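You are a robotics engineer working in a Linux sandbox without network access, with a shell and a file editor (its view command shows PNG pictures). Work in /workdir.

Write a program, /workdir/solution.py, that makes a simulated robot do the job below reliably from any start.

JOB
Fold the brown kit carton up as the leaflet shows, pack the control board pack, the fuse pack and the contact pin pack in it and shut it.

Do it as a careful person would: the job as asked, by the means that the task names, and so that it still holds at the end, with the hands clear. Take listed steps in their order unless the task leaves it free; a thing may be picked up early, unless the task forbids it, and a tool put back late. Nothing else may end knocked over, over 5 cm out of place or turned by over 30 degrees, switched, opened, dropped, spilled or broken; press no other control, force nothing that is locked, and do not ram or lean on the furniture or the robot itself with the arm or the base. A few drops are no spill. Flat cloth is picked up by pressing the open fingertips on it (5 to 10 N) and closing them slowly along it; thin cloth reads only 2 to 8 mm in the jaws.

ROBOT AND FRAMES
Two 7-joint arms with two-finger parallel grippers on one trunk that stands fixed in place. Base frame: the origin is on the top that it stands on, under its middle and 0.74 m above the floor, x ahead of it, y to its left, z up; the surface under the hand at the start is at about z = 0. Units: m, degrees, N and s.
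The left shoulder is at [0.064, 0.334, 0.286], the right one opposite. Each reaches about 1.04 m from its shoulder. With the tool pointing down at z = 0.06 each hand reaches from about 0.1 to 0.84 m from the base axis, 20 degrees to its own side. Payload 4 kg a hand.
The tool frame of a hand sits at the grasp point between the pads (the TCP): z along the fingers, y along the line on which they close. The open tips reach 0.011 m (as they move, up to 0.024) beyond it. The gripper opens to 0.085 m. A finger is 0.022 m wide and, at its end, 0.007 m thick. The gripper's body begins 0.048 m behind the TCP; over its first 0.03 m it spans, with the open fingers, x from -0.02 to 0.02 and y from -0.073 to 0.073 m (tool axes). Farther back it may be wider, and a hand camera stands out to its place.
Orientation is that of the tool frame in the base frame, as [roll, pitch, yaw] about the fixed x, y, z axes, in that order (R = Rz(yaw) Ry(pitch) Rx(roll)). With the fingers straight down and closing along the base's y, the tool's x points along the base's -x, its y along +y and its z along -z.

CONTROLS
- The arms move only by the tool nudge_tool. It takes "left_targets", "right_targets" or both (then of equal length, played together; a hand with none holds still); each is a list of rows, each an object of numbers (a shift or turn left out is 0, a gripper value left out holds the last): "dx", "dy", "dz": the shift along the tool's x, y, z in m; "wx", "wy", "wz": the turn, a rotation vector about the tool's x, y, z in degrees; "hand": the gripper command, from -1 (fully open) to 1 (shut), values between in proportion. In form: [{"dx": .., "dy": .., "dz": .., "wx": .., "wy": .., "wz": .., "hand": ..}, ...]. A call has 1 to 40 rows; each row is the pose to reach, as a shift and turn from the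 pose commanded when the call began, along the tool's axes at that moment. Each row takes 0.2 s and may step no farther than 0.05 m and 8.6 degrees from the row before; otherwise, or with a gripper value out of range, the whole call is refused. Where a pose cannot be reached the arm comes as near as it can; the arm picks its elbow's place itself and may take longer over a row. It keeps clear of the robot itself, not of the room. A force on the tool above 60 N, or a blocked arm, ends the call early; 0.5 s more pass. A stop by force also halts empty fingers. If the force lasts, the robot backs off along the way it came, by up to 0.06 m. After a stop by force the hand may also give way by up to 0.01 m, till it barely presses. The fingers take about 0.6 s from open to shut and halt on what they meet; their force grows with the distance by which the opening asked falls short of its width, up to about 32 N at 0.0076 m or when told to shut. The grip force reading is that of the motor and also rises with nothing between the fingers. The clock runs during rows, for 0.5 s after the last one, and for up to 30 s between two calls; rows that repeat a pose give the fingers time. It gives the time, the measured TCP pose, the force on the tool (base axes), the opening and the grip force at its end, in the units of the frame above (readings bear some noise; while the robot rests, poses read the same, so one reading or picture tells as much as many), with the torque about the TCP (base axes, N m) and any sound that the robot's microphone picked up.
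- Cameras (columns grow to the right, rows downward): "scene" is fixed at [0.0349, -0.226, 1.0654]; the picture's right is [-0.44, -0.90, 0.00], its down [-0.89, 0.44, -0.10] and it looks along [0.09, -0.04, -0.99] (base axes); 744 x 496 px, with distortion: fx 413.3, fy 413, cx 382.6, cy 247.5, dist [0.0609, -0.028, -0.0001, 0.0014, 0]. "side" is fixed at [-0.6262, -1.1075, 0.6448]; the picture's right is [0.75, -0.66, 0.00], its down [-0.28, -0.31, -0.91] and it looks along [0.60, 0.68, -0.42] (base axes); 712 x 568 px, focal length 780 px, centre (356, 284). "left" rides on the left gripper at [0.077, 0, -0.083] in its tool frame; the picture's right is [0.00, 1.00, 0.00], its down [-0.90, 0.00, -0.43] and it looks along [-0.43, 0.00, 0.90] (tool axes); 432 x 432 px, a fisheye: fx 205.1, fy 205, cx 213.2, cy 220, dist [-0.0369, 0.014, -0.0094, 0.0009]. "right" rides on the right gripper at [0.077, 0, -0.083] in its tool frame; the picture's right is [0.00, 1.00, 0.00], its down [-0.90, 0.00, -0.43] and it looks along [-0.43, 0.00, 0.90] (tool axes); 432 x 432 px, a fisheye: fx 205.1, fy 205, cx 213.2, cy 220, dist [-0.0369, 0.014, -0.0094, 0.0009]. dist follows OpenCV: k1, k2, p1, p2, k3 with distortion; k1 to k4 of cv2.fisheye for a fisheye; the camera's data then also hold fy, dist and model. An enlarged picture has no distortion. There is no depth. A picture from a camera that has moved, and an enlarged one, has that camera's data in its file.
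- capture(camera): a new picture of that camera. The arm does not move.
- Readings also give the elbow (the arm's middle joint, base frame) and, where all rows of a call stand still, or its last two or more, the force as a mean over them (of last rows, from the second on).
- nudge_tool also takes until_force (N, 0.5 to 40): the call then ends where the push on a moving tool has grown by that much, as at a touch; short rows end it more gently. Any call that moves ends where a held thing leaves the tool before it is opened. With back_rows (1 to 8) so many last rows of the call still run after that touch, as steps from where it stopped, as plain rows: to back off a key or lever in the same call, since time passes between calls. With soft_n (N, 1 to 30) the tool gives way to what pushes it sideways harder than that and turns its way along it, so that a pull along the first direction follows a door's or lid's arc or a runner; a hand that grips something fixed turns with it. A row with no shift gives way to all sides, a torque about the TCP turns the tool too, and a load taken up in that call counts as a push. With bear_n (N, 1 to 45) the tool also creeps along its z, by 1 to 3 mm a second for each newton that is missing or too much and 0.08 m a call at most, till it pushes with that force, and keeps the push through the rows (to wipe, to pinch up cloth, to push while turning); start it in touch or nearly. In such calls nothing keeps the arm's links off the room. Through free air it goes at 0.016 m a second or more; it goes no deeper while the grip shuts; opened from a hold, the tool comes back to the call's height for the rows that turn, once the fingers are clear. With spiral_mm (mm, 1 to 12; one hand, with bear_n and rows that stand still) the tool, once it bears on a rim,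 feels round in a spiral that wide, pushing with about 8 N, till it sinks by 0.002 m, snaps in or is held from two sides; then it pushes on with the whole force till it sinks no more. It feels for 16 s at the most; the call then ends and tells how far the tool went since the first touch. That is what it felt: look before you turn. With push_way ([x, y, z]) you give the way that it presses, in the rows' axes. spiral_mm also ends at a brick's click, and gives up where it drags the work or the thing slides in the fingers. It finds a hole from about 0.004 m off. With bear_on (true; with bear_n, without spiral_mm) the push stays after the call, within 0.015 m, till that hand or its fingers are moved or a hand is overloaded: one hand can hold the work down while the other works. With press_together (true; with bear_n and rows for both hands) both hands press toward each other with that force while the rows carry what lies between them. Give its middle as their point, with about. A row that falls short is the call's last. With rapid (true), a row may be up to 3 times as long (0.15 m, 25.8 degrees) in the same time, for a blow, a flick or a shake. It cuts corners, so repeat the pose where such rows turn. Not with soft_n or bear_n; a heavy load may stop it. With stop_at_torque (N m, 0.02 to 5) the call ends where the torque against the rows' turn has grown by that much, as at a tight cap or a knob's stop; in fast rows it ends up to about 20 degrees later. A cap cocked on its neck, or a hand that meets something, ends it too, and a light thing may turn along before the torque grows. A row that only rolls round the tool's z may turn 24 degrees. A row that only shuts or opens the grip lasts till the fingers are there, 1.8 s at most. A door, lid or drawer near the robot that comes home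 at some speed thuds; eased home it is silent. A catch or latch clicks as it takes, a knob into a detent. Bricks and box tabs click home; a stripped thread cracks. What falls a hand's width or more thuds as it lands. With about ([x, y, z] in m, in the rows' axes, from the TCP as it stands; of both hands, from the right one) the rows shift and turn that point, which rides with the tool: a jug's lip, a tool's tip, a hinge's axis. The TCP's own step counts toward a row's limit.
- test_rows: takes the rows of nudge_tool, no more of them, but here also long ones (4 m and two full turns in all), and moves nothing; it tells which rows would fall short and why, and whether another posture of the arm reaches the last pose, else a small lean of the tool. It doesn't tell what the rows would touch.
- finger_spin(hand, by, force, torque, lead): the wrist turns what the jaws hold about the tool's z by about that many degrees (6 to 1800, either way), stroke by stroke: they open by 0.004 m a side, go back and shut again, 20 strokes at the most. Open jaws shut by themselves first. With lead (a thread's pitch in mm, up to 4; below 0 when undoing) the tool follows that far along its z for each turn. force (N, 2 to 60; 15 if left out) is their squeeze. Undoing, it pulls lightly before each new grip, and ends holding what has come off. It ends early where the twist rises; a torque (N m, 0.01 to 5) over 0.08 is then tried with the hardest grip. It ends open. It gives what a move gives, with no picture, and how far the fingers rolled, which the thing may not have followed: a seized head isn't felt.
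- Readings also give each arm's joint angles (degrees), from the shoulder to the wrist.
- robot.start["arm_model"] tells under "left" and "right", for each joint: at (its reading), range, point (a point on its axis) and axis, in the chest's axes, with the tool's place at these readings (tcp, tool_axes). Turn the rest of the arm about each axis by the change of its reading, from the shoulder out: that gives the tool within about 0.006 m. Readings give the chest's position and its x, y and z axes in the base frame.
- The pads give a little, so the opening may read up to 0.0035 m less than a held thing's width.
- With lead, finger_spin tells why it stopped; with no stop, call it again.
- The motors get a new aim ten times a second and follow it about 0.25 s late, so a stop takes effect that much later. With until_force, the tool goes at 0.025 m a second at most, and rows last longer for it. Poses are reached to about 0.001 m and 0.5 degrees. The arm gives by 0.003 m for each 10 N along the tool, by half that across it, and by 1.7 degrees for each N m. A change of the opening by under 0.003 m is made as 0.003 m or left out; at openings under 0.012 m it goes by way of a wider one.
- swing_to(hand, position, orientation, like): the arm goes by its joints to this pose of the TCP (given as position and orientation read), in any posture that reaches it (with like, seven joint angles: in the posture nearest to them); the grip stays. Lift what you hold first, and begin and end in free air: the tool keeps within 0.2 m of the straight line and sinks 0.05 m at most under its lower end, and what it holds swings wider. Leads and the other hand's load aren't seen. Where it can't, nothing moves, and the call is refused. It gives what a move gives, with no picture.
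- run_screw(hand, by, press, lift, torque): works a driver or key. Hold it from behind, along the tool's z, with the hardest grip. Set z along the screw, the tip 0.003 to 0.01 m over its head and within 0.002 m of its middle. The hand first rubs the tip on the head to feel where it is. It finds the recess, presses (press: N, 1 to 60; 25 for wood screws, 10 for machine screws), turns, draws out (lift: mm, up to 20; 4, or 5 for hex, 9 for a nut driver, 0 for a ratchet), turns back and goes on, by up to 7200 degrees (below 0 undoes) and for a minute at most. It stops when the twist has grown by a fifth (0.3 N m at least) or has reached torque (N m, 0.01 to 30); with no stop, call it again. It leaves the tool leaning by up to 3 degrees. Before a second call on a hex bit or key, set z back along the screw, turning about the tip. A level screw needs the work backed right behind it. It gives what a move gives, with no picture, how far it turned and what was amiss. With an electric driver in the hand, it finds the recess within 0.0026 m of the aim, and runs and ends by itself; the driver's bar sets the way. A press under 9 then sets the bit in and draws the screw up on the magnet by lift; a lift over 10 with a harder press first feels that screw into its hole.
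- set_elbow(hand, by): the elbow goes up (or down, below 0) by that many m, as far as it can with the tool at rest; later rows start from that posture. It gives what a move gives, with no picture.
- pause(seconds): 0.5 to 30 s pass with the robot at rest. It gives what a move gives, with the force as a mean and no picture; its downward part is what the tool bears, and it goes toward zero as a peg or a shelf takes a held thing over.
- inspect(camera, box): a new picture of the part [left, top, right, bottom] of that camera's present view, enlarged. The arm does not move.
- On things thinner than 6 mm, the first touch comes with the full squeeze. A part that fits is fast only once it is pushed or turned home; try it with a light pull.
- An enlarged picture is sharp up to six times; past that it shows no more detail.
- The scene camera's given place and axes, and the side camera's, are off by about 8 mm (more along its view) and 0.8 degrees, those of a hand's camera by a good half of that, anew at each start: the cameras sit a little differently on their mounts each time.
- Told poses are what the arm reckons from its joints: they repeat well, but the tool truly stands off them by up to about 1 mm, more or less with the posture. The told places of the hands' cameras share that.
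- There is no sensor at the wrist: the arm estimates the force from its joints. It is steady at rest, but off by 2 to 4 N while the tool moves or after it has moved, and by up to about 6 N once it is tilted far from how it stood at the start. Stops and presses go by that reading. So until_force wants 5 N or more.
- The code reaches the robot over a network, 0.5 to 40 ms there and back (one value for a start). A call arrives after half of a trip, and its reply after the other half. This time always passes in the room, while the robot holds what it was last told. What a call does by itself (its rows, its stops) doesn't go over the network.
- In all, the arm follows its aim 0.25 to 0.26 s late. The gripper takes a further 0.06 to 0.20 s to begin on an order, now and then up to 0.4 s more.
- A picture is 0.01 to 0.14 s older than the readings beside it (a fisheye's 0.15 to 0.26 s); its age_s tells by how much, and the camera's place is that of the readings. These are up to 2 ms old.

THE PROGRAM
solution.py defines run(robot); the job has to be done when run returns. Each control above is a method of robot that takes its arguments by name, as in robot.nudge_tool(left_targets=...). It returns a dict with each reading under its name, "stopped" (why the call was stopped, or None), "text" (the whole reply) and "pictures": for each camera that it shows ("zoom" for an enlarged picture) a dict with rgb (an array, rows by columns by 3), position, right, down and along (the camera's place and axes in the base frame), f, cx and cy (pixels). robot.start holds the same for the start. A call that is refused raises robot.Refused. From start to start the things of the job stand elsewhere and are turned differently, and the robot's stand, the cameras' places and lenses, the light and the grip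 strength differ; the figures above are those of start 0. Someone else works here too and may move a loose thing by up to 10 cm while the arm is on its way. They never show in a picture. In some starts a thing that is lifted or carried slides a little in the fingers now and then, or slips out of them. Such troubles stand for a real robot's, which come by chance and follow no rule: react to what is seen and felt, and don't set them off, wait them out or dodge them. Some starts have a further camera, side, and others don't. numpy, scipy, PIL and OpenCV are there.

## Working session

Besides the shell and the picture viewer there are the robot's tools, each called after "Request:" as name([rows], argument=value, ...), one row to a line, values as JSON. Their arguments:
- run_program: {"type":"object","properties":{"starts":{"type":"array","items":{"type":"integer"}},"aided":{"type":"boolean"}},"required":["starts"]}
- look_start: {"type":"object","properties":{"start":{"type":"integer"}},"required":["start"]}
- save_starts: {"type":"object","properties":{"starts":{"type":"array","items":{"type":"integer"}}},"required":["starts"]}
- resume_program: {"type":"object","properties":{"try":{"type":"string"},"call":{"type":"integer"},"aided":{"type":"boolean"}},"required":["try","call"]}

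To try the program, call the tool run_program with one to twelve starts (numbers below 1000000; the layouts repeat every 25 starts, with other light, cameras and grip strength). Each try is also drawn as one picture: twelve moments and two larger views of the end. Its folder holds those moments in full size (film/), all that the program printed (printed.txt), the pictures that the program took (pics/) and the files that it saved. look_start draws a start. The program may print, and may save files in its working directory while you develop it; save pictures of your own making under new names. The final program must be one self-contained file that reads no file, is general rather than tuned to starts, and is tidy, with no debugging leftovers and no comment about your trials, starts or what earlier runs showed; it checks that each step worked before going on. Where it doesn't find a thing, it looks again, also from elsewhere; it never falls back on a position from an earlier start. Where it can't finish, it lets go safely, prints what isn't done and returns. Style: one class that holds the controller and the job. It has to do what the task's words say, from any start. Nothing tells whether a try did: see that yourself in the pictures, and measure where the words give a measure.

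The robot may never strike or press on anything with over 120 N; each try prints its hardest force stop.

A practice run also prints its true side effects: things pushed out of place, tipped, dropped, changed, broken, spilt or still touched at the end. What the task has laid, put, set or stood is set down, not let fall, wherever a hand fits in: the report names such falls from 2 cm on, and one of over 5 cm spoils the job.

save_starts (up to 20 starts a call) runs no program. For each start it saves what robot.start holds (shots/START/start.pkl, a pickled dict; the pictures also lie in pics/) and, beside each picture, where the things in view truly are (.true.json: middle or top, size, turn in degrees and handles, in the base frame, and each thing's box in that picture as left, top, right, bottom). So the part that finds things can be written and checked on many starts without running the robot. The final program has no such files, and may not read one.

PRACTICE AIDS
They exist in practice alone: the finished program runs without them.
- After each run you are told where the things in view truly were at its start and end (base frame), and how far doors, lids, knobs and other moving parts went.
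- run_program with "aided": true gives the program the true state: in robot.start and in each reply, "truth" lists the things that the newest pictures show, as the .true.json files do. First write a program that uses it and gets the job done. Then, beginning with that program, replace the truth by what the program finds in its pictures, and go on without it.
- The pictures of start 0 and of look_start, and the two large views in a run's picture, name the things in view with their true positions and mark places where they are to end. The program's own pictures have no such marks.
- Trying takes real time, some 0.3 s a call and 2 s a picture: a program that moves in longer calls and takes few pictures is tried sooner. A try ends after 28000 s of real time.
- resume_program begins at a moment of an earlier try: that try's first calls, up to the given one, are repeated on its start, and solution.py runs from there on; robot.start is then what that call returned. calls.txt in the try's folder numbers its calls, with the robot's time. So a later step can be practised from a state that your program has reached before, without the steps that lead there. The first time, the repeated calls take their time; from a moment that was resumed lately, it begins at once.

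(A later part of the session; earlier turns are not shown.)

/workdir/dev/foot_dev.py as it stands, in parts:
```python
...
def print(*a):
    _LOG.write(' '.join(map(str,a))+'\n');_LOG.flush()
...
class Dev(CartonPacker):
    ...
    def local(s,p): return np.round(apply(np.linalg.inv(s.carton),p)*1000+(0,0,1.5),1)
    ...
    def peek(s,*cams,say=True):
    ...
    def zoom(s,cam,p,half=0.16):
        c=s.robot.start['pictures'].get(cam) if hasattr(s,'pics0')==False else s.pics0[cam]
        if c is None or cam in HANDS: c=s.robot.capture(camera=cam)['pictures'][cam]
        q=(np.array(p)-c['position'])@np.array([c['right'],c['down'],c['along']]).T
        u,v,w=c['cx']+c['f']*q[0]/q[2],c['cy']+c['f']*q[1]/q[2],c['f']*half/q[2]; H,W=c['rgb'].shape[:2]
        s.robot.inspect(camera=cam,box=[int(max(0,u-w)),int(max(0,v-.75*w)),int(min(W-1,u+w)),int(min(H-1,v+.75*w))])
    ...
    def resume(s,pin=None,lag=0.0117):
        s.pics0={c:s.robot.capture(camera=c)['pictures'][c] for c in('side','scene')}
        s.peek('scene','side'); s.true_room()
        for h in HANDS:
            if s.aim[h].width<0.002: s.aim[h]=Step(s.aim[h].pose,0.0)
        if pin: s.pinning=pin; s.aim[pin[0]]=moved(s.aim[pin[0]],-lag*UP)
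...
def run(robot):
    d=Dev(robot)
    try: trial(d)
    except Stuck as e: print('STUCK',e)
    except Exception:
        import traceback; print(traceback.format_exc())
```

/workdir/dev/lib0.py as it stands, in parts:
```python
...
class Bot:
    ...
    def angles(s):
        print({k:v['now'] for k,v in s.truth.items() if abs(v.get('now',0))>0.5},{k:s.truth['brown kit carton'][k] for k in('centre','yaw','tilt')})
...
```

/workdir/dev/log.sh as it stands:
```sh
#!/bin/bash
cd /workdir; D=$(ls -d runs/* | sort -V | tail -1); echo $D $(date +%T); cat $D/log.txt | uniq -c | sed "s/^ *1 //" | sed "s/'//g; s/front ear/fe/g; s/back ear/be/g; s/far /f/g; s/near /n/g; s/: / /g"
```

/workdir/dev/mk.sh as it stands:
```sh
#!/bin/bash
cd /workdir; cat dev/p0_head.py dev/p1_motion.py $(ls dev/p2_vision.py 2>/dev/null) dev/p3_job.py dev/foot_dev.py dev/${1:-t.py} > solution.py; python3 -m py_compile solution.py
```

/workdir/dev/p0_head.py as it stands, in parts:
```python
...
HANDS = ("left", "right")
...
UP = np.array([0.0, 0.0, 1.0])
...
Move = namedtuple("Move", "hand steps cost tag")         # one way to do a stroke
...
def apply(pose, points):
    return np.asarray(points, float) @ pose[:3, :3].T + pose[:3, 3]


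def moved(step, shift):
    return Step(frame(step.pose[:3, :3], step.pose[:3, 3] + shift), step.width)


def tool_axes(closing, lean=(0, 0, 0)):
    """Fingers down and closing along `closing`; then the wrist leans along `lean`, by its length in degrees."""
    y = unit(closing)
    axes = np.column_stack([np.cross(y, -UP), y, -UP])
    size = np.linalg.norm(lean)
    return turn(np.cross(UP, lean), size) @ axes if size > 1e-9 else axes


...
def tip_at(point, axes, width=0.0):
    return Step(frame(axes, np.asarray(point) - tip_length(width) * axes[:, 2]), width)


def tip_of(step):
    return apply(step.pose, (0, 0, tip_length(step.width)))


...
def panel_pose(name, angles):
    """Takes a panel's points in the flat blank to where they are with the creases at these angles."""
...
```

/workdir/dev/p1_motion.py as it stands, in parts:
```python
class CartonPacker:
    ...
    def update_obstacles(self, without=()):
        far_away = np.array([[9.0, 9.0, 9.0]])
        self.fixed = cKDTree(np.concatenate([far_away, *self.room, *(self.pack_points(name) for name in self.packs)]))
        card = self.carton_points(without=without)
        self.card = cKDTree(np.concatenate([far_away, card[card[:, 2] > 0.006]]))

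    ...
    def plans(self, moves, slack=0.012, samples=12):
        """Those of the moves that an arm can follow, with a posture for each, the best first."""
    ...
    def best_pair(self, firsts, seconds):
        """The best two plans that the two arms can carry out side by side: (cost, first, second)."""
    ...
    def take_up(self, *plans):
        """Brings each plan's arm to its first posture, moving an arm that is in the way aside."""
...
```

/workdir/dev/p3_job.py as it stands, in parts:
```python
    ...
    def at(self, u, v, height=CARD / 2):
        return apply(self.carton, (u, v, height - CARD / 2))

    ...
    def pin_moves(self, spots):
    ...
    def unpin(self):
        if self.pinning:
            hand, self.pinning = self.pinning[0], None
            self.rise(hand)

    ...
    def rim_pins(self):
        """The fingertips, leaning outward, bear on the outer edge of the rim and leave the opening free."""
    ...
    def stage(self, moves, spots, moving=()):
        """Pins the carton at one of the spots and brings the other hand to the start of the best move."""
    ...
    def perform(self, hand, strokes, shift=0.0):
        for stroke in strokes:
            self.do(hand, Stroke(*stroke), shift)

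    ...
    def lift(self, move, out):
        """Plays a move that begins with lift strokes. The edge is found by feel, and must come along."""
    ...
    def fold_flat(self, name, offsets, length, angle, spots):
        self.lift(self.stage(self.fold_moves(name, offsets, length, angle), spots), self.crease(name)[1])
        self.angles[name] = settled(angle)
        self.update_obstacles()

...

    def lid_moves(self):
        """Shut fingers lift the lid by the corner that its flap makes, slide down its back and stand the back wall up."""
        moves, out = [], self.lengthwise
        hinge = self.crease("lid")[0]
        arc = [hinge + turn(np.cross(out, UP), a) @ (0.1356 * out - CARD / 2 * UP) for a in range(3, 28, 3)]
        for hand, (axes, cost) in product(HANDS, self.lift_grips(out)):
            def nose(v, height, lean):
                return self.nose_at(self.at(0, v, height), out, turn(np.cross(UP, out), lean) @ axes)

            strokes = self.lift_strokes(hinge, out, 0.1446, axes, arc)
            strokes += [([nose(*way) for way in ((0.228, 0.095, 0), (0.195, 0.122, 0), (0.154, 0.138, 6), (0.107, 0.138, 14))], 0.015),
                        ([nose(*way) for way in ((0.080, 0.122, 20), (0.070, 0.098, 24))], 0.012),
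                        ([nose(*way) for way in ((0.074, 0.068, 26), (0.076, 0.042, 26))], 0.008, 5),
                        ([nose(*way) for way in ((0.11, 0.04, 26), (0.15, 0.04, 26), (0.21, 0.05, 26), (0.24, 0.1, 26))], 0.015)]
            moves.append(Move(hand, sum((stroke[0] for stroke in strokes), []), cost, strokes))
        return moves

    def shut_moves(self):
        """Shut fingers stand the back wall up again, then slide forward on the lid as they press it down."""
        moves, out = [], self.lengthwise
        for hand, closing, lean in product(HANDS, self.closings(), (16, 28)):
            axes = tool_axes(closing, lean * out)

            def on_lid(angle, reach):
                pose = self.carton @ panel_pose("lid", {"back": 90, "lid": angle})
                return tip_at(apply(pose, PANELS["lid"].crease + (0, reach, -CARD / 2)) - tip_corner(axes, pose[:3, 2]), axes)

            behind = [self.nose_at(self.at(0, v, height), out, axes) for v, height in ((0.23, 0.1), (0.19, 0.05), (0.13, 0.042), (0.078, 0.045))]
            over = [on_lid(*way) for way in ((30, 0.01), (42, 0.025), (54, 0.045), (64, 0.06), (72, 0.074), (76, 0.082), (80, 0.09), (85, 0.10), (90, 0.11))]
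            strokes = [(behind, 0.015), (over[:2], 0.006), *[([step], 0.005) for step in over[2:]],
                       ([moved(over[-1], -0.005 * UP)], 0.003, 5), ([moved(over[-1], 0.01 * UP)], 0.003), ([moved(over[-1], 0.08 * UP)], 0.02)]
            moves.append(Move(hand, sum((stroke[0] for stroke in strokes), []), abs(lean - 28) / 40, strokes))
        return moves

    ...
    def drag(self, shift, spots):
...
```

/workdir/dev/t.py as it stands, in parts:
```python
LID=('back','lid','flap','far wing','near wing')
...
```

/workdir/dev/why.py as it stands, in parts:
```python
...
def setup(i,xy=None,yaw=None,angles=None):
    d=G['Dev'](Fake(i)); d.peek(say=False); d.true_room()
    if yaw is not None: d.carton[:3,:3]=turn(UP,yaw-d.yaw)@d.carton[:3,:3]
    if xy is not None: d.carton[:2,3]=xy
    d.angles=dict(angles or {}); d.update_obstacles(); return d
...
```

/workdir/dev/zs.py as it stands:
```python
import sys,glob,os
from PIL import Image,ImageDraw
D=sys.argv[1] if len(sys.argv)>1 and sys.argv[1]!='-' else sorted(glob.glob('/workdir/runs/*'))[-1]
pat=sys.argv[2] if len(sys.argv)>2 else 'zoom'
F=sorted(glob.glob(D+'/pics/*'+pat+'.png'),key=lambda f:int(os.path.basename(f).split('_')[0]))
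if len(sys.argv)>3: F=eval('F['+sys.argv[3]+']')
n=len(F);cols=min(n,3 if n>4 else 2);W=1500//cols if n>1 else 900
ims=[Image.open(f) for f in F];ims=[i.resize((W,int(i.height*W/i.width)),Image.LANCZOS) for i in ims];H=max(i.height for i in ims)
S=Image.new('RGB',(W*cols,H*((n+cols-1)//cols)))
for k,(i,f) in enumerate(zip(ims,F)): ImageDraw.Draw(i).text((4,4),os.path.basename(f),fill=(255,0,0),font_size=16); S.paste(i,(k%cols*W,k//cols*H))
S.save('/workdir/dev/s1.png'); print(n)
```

Request:
resume_program(try="runs/046_start5", call=249, aided=true)

```text
start 5: the program ran to its end; ended at 702 s after 134 calls; force stops 0; side effects: none; picture: runs/051_start5/film.png
truly, at the start (base frame, m): brown kit carton middle [0.224, -0.134, 0.002], turned -3.0 degrees; control board pack middle [0.197, 0.263, 0.01], turned 39.0 degrees; brown kit carton inside top [0.224, -0.132, 0.003], turned -3.0 degrees; fuse pack middle [0.318, 0.268, 0.009], turned -61.0 degrees; contact pin pack middle [0.278, -0.442, 0.009], turned 5.0 degrees; brown kit carton right lid wing middle [0.34, 0.059, 0.002], turned to 0.0 degrees (shut 90.0, open 0.0); brown kit carton right back ear middle [0.344, -0.04, 0.002], turned to 0.0 degrees (shut 90.0, open 0.0); brown kit carton right front ear middle [0.333, -0.243, 0.002], turned to -0.0 degrees (shut 90.0, open 0.0); brown kit carton right side middle [0.339, -0.14, 0.002], turned to 0.0 degrees (shut 90.0, open 0.0); brown kit carton lid middle [0.234, 0.062, 0.002], turned to 0.0 degrees (shut 90.0, open 0.0); brown kit carton back wall middle [0.229, -0.034, 0.002], turned to -0.0 degrees (shut 90.0, open 0.0); brown kit carton lid flap middle [0.239, 0.153, 0.002], turned to 0.0 degrees (shut 90.0, open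 0.0); brown kit carton inner wall middle [0.215, -0.289, 0.002], turned to 0.0 degrees (shut 90.0, open 0.0); brown kit carton wall top middle [0.217, -0.262, 0.002], turned to -0.0 degrees (shut 90.0, open 0.0); brown kit carton front wall middle [0.218, -0.235, 0.002], turned to -0.0 degrees (shut 90.0, open 0.0); brown kit carton left lid wing middle [0.129, 0.071, 0.002], turned to 0.0 degrees (shut 90.0, open 0.0)
truly, at the end (base frame, m): brown kit carton middle [0.252, -0.205, 0.002], turned 13.0 degrees; control board pack middle [0.197, 0.314, 0.01], turned 4.0 degrees; fuse pack middle [0.332, 0.285, 0.009], turned -63.0 degrees; contact pin pack middle [0.278, -0.442, 0.009], turned 5.0 degrees; brown kit carton wall top middle [0.269, -0.276, 0.051], turned to 71.3 degrees (shut 90.0, open 0.0); brown kit carton right front ear middle [0.33, -0.262, 0.026], turned to 89.9 degrees (shut 90.0, open 0.0); brown kit carton inner wall middle [0.268, -0.273, 0.028], turned to 107.4 degrees (shut 90.0, open 0.0); brown kit carton front wall middle [0.27, -0.28, 0.026], turned to 89.8 degrees (shut 90.0, open 0.0); brown kit carton lid flap middle [0.236, -0.137, 0.155], turned to 94.0 degrees (shut 90.0, open 0.0); brown kit carton right side middle [0.342, -0.184, 0.026], turned to 88.3 degrees (shut 90.0, open 0.0); brown kit carton lid middle [0.228, -0.103, 0.091], turned to 78.1 degrees (shut 90.0, open 0.0); brown kit carton right lid wing middle [0.317, -0.101, 0.09], turned to 88.7 degrees (shut 90.0, open 0.0); brown kit carton left lid wing middle [0.147, -0.142, 0.09], turned to 88.6 degrees (shut 90.0, open 0.0); brown kit carton left side middle [0.162, -0.227, 0.026], turned to 88.3 degrees (shut 90.0, open 0.0); brown kit carton right back ear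 middle [0.3, -0.125, 0.026], turned to 103.5 degrees (shut 90.0, open 0.0); brown kit carton left back ear middle [0.172, -0.155, 0.026], turned to 103.5 degrees (shut 90.0, open 0.0)
truly, parts that move: brown kit carton right lid wing turns from 90 (shut) to 0 (open) degrees: 0 at the start, 0 to 150.2 on the way, 88.7 at the end; brown kit carton right back ear turns from 90 (shut) to 0 (open) degrees: 0 at the start, 0 to 172 on the way, 103.5 at the end; brown kit carton right front ear turns from 90 (shut) to 0 (open) degrees: -0 at the start, -0 to 90.9 on the way, 89.9 at the end; brown kit carton right side turns from 90 (shut) to 0 (open) degrees: 0 at the start, 0 to 88.8 on the way, 88.3 at the end; brown kit carton lid turns from 90 (shut) to 0 (open) degrees: 0 at the start, -0.2 to 127 on the way, 78.1 at the end; brown kit carton back wall turns from 90 (shut) to 0 (open) degrees: -0 at the start, -0.2 to 29.9 on the way, 29.9 at the end; brown kit carton lid flap turns from 90 (shut) to 0 (open) degrees: 0 at the start, 0 to 98.6 on the way, 94 at the end; brown kit carton inner wall turns from 90 (shut) to 0 (open) degrees: 0 at the start, 0 to 107.4 on the way, 107.4 at the end
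```

```bash
cd /workdir; dev/log.sh | cut -c1-150 | tail -50; python3 dev/zs.py - zoom -12:
```

```text
  #58 t626 l tip [ -0.6 289.2  11.9] lag [-0.6  0.  -0.4] F [-0. -1. -0.] w 0.0 
      {lid -0.1, flap 94.0}
  #60 t628 l tip [ -0.4 279.7   1. ] lag [-0.4  7.3  0.7] F [ 1. 11.  7.] w 0.0 
      {lid -0.1, flap 98.6, nwing 88.5}
  #62 t629 l tip [ -0.4 279.8   1. ] lag [-0.4  5.2  0.7] F [2. 8. 6.] w 0.0 
  #63 t633 l tip [ -1.1 261.2  69.9] lag [-1.   5.9 -0.5] F [ 1. 10.  5.] w 0.0 
      {lid 28.5, flap 98.6}
  #66 t640 l tip [  0.5 279.6   1.1] lag [0.5 1.9 0.8] F [3. 3. 5.] w 0.0 
      {lid 7.6, flap 94.9}
  #68 t642 l tip [ -0.2 260.2  62.4] lag [-0.2  0.7 -0.1] F [0. 1. 0.] w 0.0 
      {lid 22.3, flap 94.9}
  #70 t646 l tip [  0.2 121.  139.9] lag [ 0.2  0.6 -0. ] F [ 0.  1. -1.] w 0.0 
      {lid 83.7, flap 94.4}
  #72 t647 l tip [  0.6  83.3 102.7] lag [0.6 0.5 0.9] F [-1.  1.  2.] w 0.0 
      {lid 109.0, flap 94.4, fwing 103.4}
  #74 t650 l tip [ 0.6 88.5 51.1] lag [ 0.6 -0.   4.9] F [-0.  2. 10.] w 0.0 
      {back 8.7, lid 127.0, flap 94.3, fwing 103.4, nwing 103.3}
  #77 t659 l tip [ -0.3 253.  104. ] lag [-0.2  0.3 -0.2] F [-1. -1. -0.] w 0.0 
      {back 2.0, flap 94.3}
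#80 t659 TRUE [ 0.26   -0.1992] 6.7 {front 89.5, rim 79.8, inner 99.2, back 2.0, flap 94.3, fside 88.7, ffe 89.6, fbe 97.3, nside 88.7, nfe 89.6, nbe 
35 36 3.574935534444333
  #81 t660 r tip [-6.2 -9.9 90.2] lag [-0.5 -0.1  0.2] F [ 0. -1. -1.] w 0.0 
  #85 t670 r tip [ 40.1 -82.8  59.4] lag [ 0.1 -0.   0.2] F [ 1. -3. -1.] w 0.0 
  #86 t672 r tip [ 40.2 -83.4  45.6] lag [ 0.1 -0.8  5.2] F [ 1. -5. 15.] w 0.0 
  #87 t675 l tip [ 0.  86.5 46.7] lag [ 0.   1.7 -0.2] F [-0.  5.  1.] w 0.0 
      {back 13.1, lid 126.6, flap 94.3, fwing 101.2, nwing 101.1}
  #89 t677 l tip [ 0.7 68.3 67.6] lag [0.6 0.5 0.7] F [-2.  1.  1.] w 0.0 
      {back 9.5, lid 126.5, flap 94.3, fwing 100.2, nwing 100.2}
  #91 t678 l tip [-0.  48.3 75.3] lag [-0.1  0.3  0.3] F [-1.  2.  1.] w 0.0 
      {back 15.6, lid 126.6, flap 94.2, fwing 100.0, nwing 100.0}
  #93 t680 l tip [-0.3 30.  75.6] lag [-0.3 -0.2  0.6] F [-1.  2.  2.] w 0.0 
      {back 23.3, lid 126.6, flap 94.2, fwing 100.0, nwing 100.0}
  #95 t681 l tip [ 0.3 12.4 73.1] lag [0.3 0.9 0.9] F [-1.  4.  3.] w 0.0 
      {back 29.9, lid 126.6, flap 94.2, fwing 101.5, nwing 101.5}
  #97 t682 l tip [ 0.2 -6.2 73.3] lag [0.1 0.9 1.4] F [-0.  3.  2.] w 0.0 
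      {lid 126.8, flap 94.2, fwing 106.6, nwing 106.6}
  #99 t684 l tip [  0.6 -17.   71.3] lag [0.6 1.3 3. ] F [-0.  6.  5.] w 0.0 
      {lid 126.6, flap 94.2, fwing 113.2, nwing 113.2}
  #101 t685 l tip [ -0.4 -26.9  69.3] lag [-0.4  2.5  7.9] F [-4. 13. 17.] w 0.0 
      {lid 126.0, flap 94.1, fwing 119.2, nwing 119.2}
  #103 t686 l tip [ -1.6 -34.4  67.5] lag [-1.7  5.4 14.8] F [-6. 21. 29.] w 0.0 
      {lid 125.4, flap 94.1, fwing 121.3, nwing 121.3}
  #105 t687 l tip [ -1.3 -36.1  66. ] lag [-1.4  3.9 18.3] F [-7. 20. 32.] w 0.0 
      {lid 121.0, flap 94.1, fwing 135.7, nwing 135.7}
  #108 t694 l tip [ -1.  -40.6  64.9] lag [-1.  -0.5  2.2] F [-3.  2.  5.] w 0.0 
      {lid 120.0, flap 94.1, fwing 126.5, nwing 126.4}
  #110 t695 l tip [ -0.1 -39.7 132.4] lag [-0.2  0.4 -0.3] F [-2. -1. -0.] w 0.0 
      {lid 78.6, flap 94.1, fwing 88.7, nwing 88.6}
  #112 t696 r tip [ 39.1 -82.6  89.7] lag [-0.9  0.2 -0.2] F [ 1. -1. -2.] w 0.0 
#115 t696 TRUE [ 0.2521 -0.2051] 13.2 {front 89.8, rim 71.3, inner 107.4, lid 78.1, flap 94.0, fside 88.3, ffe 89.9, fwing 88.7, nside 88.3, nfe 89.9,
12
```

View /workdir/dev/s1.png

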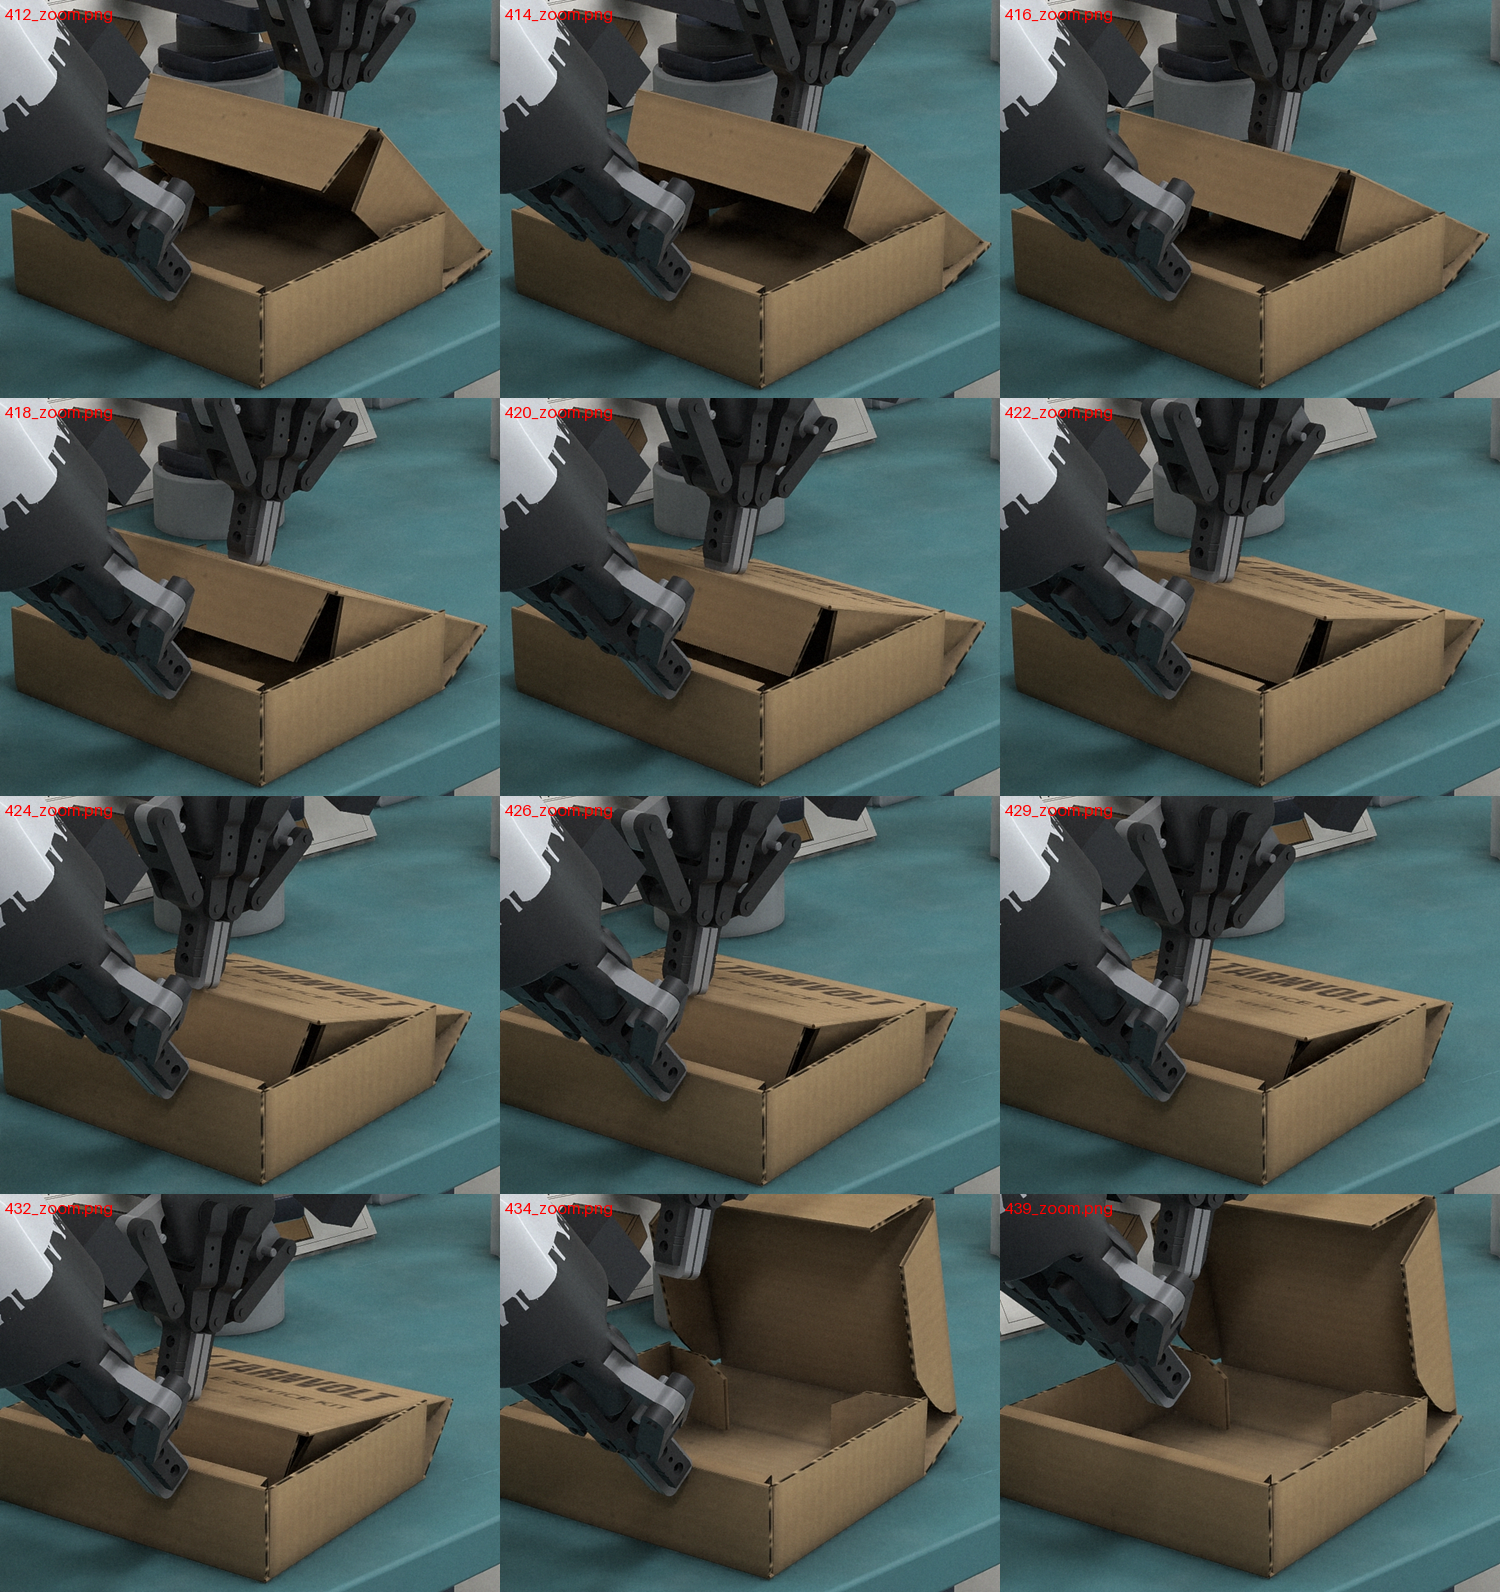

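```bash
cd /workdir
python3 - <<'E'
p='dev/p3_job.py'; s=open(p).read()
a=s.index("    def lid_moves("); b=s.index("    def shut_moves(")
s=s[:a]+'''    def lid_moves(self):
        """A hand pinches a wing and swings back wall and lid up in one piece, drawing them taut."""
        moves, out = [], self.lengthwise
        for side, hand, sign, first, last in product((1, -1), HANDS, (1, -1), (20, 0, -20), (-35, -48)):
            def holding(angle, pull, width):
                axes = tool_axes(sign * self.across, np.interp(angle, (0, 92), (first, last)) * out)
                pose = self.carton @ panel_pose("back", {"back": angle})
                return tip_at(apply(pose, (side * 0.086, 0.182 + pull, 0.026)) + 0.012 * axes[:, 2], axes, width)

            down, free = holding(0, 0, 0.03), holding(52, 0, 0.03)
            strokes = [([moved(down, 0.07 * UP), down], 0.025), ([holding(0, 0, 0)], 0.01),
                       ([holding(a, 0.003, 0) for a in np.linspace(6, 92, 15)], 0.015, 5),
                       ([holding(a, 0.001, 0) for a in np.linspace(84, 52, 5)], 0.02), ([free], 0.01),
                       ([moved(free, -0.05 * free.pose[:3, 2])], 0.025)]
            moves.append(Move(hand, sum((stroke[0] for stroke in strokes), []), (first - last) / -100 + 1, strokes))
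        return moves

'''+s[b:]
open(p,'w').write(s)
E
dev/mk.sh; cat > /tmp/w.py <<'E'
import sys; sys.path.insert(0,'/workdir/dev')
from why import *
A={'far side':89,'near side':89,'front':90,'rim':80,'inner':99,'flap':95,'far wing':87,'near wing':87,**{e+' '+k+' ear':88 for e in('far','near') for k in('front','back')}}
for xc,yc in ((.256,-0.02),(.256,-0.126),(.256,-0.2),(.2,-0.13),(.3,-0.1)):
  d=setup(5,(xc,yc),6,A); d.packs={}; d.room=[]; d.update_obstacles(without=LID)
  P=d.plans(d.lid_moves()); d.update_obstacles()
  for Q in (d.plans(d.pin_moves([(u,v,0) for u in (-.05,0,.05) for v in (-.03,0.02)]),slack=0),d.plans(d.rim_pins(),slack=0.005)):
    c,p,q=d.best_pair(P,Q); print(xc,yc,len(P),len(Q),round(c,2),p and (p.move.hand,d.local(tip_of(p.move.steps[1])),p.move.cost,q.move.tag,q.move.steps[0].pose[:3,2].round(2)))
E
python3 /tmp/w.py
```

```text
0.256 -0.02 80 1544 3.21 ('right', array([ 86. , 182. ,  15.5]), 0.52, (-0.05, 0.02), array([ 0.17,  0.21, -0.96]))
0.256 -0.02 80 90 3.33 ('left', array([-86. , 186.1,  16.2]), 0.85, (0.04, -0.078), array([-0.04,  0.42, -0.91]))
0.256 -0.126 69 1421 3.19 ('right', array([ 86. , 186.1,  16.2]), 0.85, (-0.05, 0.02), array([ 0.27,  0.03, -0.96]))
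0.256 -0.126 69 45 3.5 ('left', array([-86. , 182. ,  15.5]), 0.65, (0.04, -0.078), array([-0.06,  0.61, -0.79]))
0.256 -0.2 51 1237 3.6 ('right', array([ 86. , 186.1,  16.2]), 0.85, (-0.05, 0.02), array([ 0.27,  0.03, -0.96]))
0.256 -0.2 51 36 5.76 ('left', array([-86. , 182. ,  15.5]), 0.65, (0, -0.078), array([-0.06,  0.61, -0.79]))
0.2 -0.13 33 1283 4.03 ('right', array([ 86. , 177.9,  16.2]), 0.44999999999999996, (-0.05, 0.02), array([ 0.27,  0.03, -0.96]))
0.2 -0.13 33 30 inf None
0.3 -0.1 71 1518 3.09 ('right', array([ 86. , 186.1,  16.2]), 0.85, (-0.05, 0.02), array([ 0.27,  0.03, -0.96]))
0.3 -0.1 71 79 2.92 ('left', array([-86. , 186.1,  16.2]), 0.85, (0.04, -0.078), array([-0.06,  0.61, -0.79]))
```

```bash
cd /workdir; cat > dev/t.py <<'E'
LID=('back','lid','flap','far wing','near wing')
def trial(d):
    d.resume(('right',(0,0.05)),0.0115); d.loud=False
    for name,s in (('near wing',1),('far wing',-1)):
        d.fold_flat(name,(0,),0.040,155,[(s*0.045,0.21,0),(s*0.055,0.175,0.3)])
        d.peek('scene','side')
    d.drag((0,-0.075),[(0,0.05,0)]); d.peek('scene','side')
    d.loud=True; d.show=LID; d.watch=(d.at(0,0.05,0.08),0.2)
    m=d.stage(d.lid_moves(),[(u,v,0) for u in (-.05,0,.05) for v in (-.03,0.02)],LID); d.perform(m.hand,m.tag)
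    d.angles.update(back=50,lid=0); d.peek('scene','side')
    d.update_obstacles(without=LID); P=d.plans(d.shut_moves()); Q=d.plans(d.rim_pins(),slack=0.005); d.update_obstacles()
    c,plan,pin=d.best_pair(P,Q); print(len(P),len(Q),c)
    d.unpin(); d.take_up(pin,plan); d.pin(pin,0.007)
    d.watch=(d.at(0,0.01,0.05),0.14)
    d.perform(plan.move.hand,plan.move.tag); d.unpin(); d.robot.pause(seconds=5); d.peek('scene','side'); d.zoom('side',*d.watch)
E
dev/mk.sh
```

```text
(no output)
```

Request:
resume_program(try="runs/046_start5", call=249, aided=true)

```text
start 5: the program ran to its end; ended at 703 s after 129 calls; force stops 1, the hardest at 72 N; side effects: none; picture: runs/052_start5/film.png
truly, at the start (base frame, m): brown kit carton middle [0.224, -0.134, 0.002], turned -3.0 degrees; control board pack middle [0.197, 0.263, 0.01], turned 39.0 degrees; brown kit carton inside top [0.224, -0.132, 0.003], turned -3.0 degrees; fuse pack middle [0.318, 0.268, 0.009], turned -61.0 degrees; contact pin pack middle [0.278, -0.442, 0.009], turned 5.0 degrees; brown kit carton right lid wing middle [0.34, 0.059, 0.002], turned to 0.0 degrees (shut 90.0, open 0.0); brown kit carton right back ear middle [0.344, -0.04, 0.002], turned to 0.0 degrees (shut 90.0, open 0.0); brown kit carton right front ear middle [0.333, -0.243, 0.002], turned to -0.0 degrees (shut 90.0, open 0.0); brown kit carton right side middle [0.339, -0.14, 0.002], turned to 0.0 degrees (shut 90.0, open 0.0); brown kit carton lid middle [0.234, 0.062, 0.002], turned to 0.0 degrees (shut 90.0, open 0.0); brown kit carton back wall middle [0.229, -0.034, 0.002], turned to -0.0 degrees (shut 90.0, open 0.0); brown kit carton lid flap middle [0.239, 0.153, 0.002], turned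 to 0.0 degrees (shut 90.0, open 0.0); brown kit carton inner wall middle [0.215, -0.289, 0.002], turned to 0.0 degrees (shut 90.0, open 0.0); brown kit carton wall top middle [0.217, -0.262, 0.002], turned to -0.0 degrees (shut 90.0, open 0.0); brown kit carton front wall middle [0.218, -0.235, 0.002], turned to -0.0 degrees (shut 90.0, open 0.0); brown kit carton left lid wing middle [0.129, 0.071, 0.002], turned to 0.0 degrees (shut 90.0, open 0.0)
truly, at the end (base frame, m): brown kit carton middle [0.322, -0.482, 0.011], turned 17.0 degrees; control board pack middle [0.197, 0.314, 0.01], turned 4.0 degrees; brown kit carton inside top [0.322, -0.48, 0.012], turned 17.0 degrees; fuse pack middle [0.332, 0.285, 0.009], turned -63.0 degrees; contact pin pack middle [0.298, -0.583, 0.009], turned 12.0 degrees; brown kit carton lid flap middle [0.251, -0.247, 0.08], turned to 94.2 degrees (shut 90.0, open 0.0); brown kit carton right lid wing middle [0.352, -0.279, 0.052], turned to 88.7 degrees (shut 90.0, open 0.0); brown kit carton lid middle [0.267, -0.3, 0.034], turned to 19.4 degrees (shut 90.0, open 0.0); brown kit carton right back ear middle [0.362, -0.387, 0.026], turned to 82.8 degrees (shut 90.0, open 0.0); brown kit carton back wall middle [0.293, -0.386, 0.003], turned to 11.3 degrees (shut 90.0, open 0.0); brown kit carton left lid wing middle [0.182, -0.331, 0.051], turned to 78.1 degrees (shut 90.0, open 0.0); brown kit carton left back ear middle [0.237, -0.425, 0.026], turned to 82.8 degrees (shut 90.0, open 0.0); brown kit carton right side middle [0.409, -0.452, 0.035], turned to 88.8 degrees (shut 90.0, open 0.0); brown kit carton left side middle [0.233, -0.506, 0.035], turned to 88.8 degrees (shut 90.0, open 0.0); brown kit carton wall top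 middle [0.342, -0.546, 0.068], turned to 79.5 degrees (shut 90.0, open 0.0); brown kit carton inner wall middle [0.341, -0.545, 0.045], turned to 99.5 degrees (shut 90.0, open 0.0)
truly, parts that move: brown kit carton right lid wing turns from 90 (shut) to 0 (open) degrees: 0 at the start, 0 to 150.4 on the way, 88.7 at the end; brown kit carton right back ear turns from 90 (shut) to 0 (open) degrees: 0 at the start, 0 to 88.6 on the way, 82.8 at the end; brown kit carton right front ear turns from 90 (shut) to 0 (open) degrees: -0 at the start, -0 to 90.6 on the way, 89.6 at the end; brown kit carton right side turns from 90 (shut) to 0 (open) degrees: 0 at the start, 0 to 88.8 on the way, 88.8 at the end; brown kit carton lid turns from 90 (shut) to 0 (open) degrees: 0 at the start, -0.3 to 41.4 on the way, 19.4 at the end; brown kit carton back wall turns from 90 (shut) to 0 (open) degrees: -0 at the start, -0.2 to 78.4 on the way, 11.3 at the end; brown kit carton lid flap turns from 90 (shut) to 0 (open) degrees: 0 at the start, 0 to 103.2 on the way, 94.2 at the end; brown kit carton inner wall turns from 90 (shut) to 0 (open) degrees: 0 at the start, 0 to 99.5 on the way, 99.5 at the end
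```

```bash
cd /workdir; dev/log.sh | cut -c1-150 | tail -50; python3 dev/zs.py - zoom '[2]+F[3:6:2]+F[6:9]+F[9::2]' 2>/dev/null || python3 - <<'E'
import subprocess; subprocess.run(['python3','dev/zs.py','-','zoom','2::2'])
E
```

```text
#41 t597 TRUE [ 0.258  -0.1268] 6.0 {inner 99.1, flap 94.0, fside 88.7, fbe 83.1, fwing 88.8, nside 88.7, nfe 89.6, nbe 83.0, nwing 88.5}
     12   REFUSED swing_to left it found no way there; nothing moved
#53 t616 TRUE [ 0.26 -0.2 ] 6.1 {front 89.5, rim 79.8, inner 99.2, fside 88.7, fbe 82.9, nside 88.7, nfe 89.6, nbe 82.9, nwing 88.5}
  #57 t639 l tip [-39.9  19.9  17.7] lag [-0.6 -0.1 -0.4] F [ 0. -0.  2.] w 0.0 
  #58 t641 l tip [-39.6  19.8   5.5] lag [-0.2 -0.2 13.5] F [-1.  9. 28.] w 0.0 
#58 stage right [0.0, 0.34, -0.94, -1.0, 0.0, -0.0] [  21.   28.  -22.  122.  -18.   23. -107.] pin (left, (-0.05, 0.02)) [0.28, -0.0, -0.96, -0.0, 1.
  #59 t642 r tip [ 85.8 187.   15.8] lag [-0.   0.9 -0.4] F [-0. -1. -0.] w 0.03 
      {back 0.1, lid -0.1, flap 94.0, fwing 88.7}
  #61 t643 r tip [ 86.6 186.4  16.6] lag [0.6 0.2 0.4] F [ 2.  0. -1.] w 0.0027 
      {back 0.6, lid -0.3, flap 94.0, fwing 90.2}
  #63 t647 r tip [ 87.3  58.4 106.1] lag [1.2 4.1 6.9] F [ 6.  8. 14.] w 0.0033 
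      {back 76.8, lid 9.9, flap 93.9, fwing 86.6}
  #66 t654 r tip [ 85.3 124.9  90.8] lag [-0.7 -2.3  0.3] F [ 2. -6. -3.] w 0.0027 
      {back 40.8, lid 17.5, flap 93.9, fwing 89.9}
  #68 t655 r tip [ 86.1 126.6  89.7] lag [ 0.  -0.2 -0.2] F [ 2. -2. -0.] w 0.03 
      {back 33.1, lid 6.6, flap 93.9, fwing 88.8}
  #70 t656 r tip [ 86.2 103.2 133.7] lag [ 0.1  0.3 -0.2] F [ 2. -1. -2.] w 0.03 
      {back 33.1, lid 6.6, fwing 88.8}
#73 t656 TRUE [ 0.258  -0.2042] 6.0 {front 89.5, rim 79.8, inner 99.2, back 33.1, lid 6.6, fside 88.7, fbe 83.5, fwing 88.8, nside 88.7, nfe 89.6, nbe
35 36 3.4862733266984396
  #74 t658 l tip [-36.7  24.6  90. ] lag [0.3 0.8 0. ] F [ 0. -1.  1.] w 0.0 
  #80 t668 r tip [ 39.7 -79.3  61.3] lag [-0.3  0.2 -0.5] F [ 1. -2. -2.] w 0.0 
  #81 t670 r tip [ 39.7 -79.5  49.9] lag [-0.2 -0.1  7. ] F [ 2. -5. 20.] w 0.0 
  #82 nudge_tool [stopped in row 8 (left hand) the force on the tool passed its limit at 72 N (the readings are from after the stop); the commanded po
  #82 t672 l tip [ -1.5 208.9  63.9] lag [0. 0. 0.] F [-2.  4.  3.] w 0.0 (SHORT, [40.4, 24.2, -18.1, 134.9, -0.4, 6.4, 117.6])
      {lid 41.4, flap 103.2, fwing 88.8, nwing 78.1}
  #84 t677 l tip [-0.3 66.7 64.3] lag [-0.2 -1.3 -2.6] F [-1.  0. -0.] w 0.0 
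      {back 15.1, lid 20.6, flap 94.3, fwing 88.8, nwing 78.1}
  #86 t679 l tip [-0.3 46.7 72.5] lag [-0.2 -1.4 -2.5] F [ 0. -0.  0.] w 0.0 
      {back 17.4, lid 20.9, flap 94.3, fwing 88.8, nwing 78.1}
  #88 t680 l tip [ 0.6 28.6 72. ] lag [ 0.8 -1.7 -3. ] F [-0. -1.  1.] w 0.0 
      {back 17.8, lid 21.4, flap 94.3, fwing 88.8, nwing 78.1}
  #90 t682 l tip [ 0.2 10.4 68.9] lag [ 0.3 -1.3 -3.3] F [-1. -1. -0.] w 0.0 
      {back 17.4, lid 21.8, flap 94.3, fwing 88.8, nwing 78.1}
  #92 t683 l tip [-0.1 -8.4 68.3] lag [ 0.1 -1.4 -3.6] F [-2. -1.  0.] w 0.0 
      {back 17.0, lid 21.9, flap 94.3, fwing 88.8, nwing 78.1}
  #94 t684 l tip [  0.3 -19.1  64.7] lag [ 0.5 -0.9 -3.6] F [-1.  1.  0.] w 0.0 
      {back 15.6, lid 21.9, flap 94.7, fwing 88.8, nwing 78.1}
  #96 t685 l tip [ -0.3 -30.   58.2] lag [-0.2 -0.6 -3.2] F [-0.  4.  1.] w 0.0 
      {back 9.3, lid 29.9, flap 95.4, fwing 88.8, nwing 78.1}
  #98 t686 l tip [ -0.6 -39.6  49. ] lag [-0.5  0.2 -3.7] F [-1.  4.  0.] w 0.0 
      {back 8.4, lid 33.8, flap 98.0, fwing 88.8, nwing 78.1}
  #100 t687 l tip [ -0.3 -41.1  44.7] lag [-0.1 -1.2 -3. ] F [-1.  2. -0.] w 0.0 
      {back 9.1, lid 30.8, flap 98.7, fwing 88.7, nwing 78.1}
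  #103 t694 l tip [ -0.3 -40.1  57.9] lag [-0.1 -0.3 -4.8] F [-1.  2. -2.] w 0.0 
      {back 9.6, lid 34.3, flap 94.4, fwing 88.7, nwing 78.1}
  #105 t696 l tip [ -1.1 -41.8 128.5] lag [-1.  -2.  -4.2] F [-0. -0. -1.] w 0.0 
      {back 11.3, lid 19.4, flap 94.2, fwing 88.7, nwing 78.1}
  #107 t697 r tip [ 43.6 -92.3  96.7] lag [  3.4 -12.4   7. ] F [ 1. -2. -3.] w 0.0 
#110 t697 TRUE [ 0.3223 -0.4818] 16.9 {rim 79.5, inner 99.5, back 11.3, lid 19.4, flap 94.2, fside 88.8, fbe 82.8, fwing 88.7, nside 88.8, nbe 82.8, n
9
```

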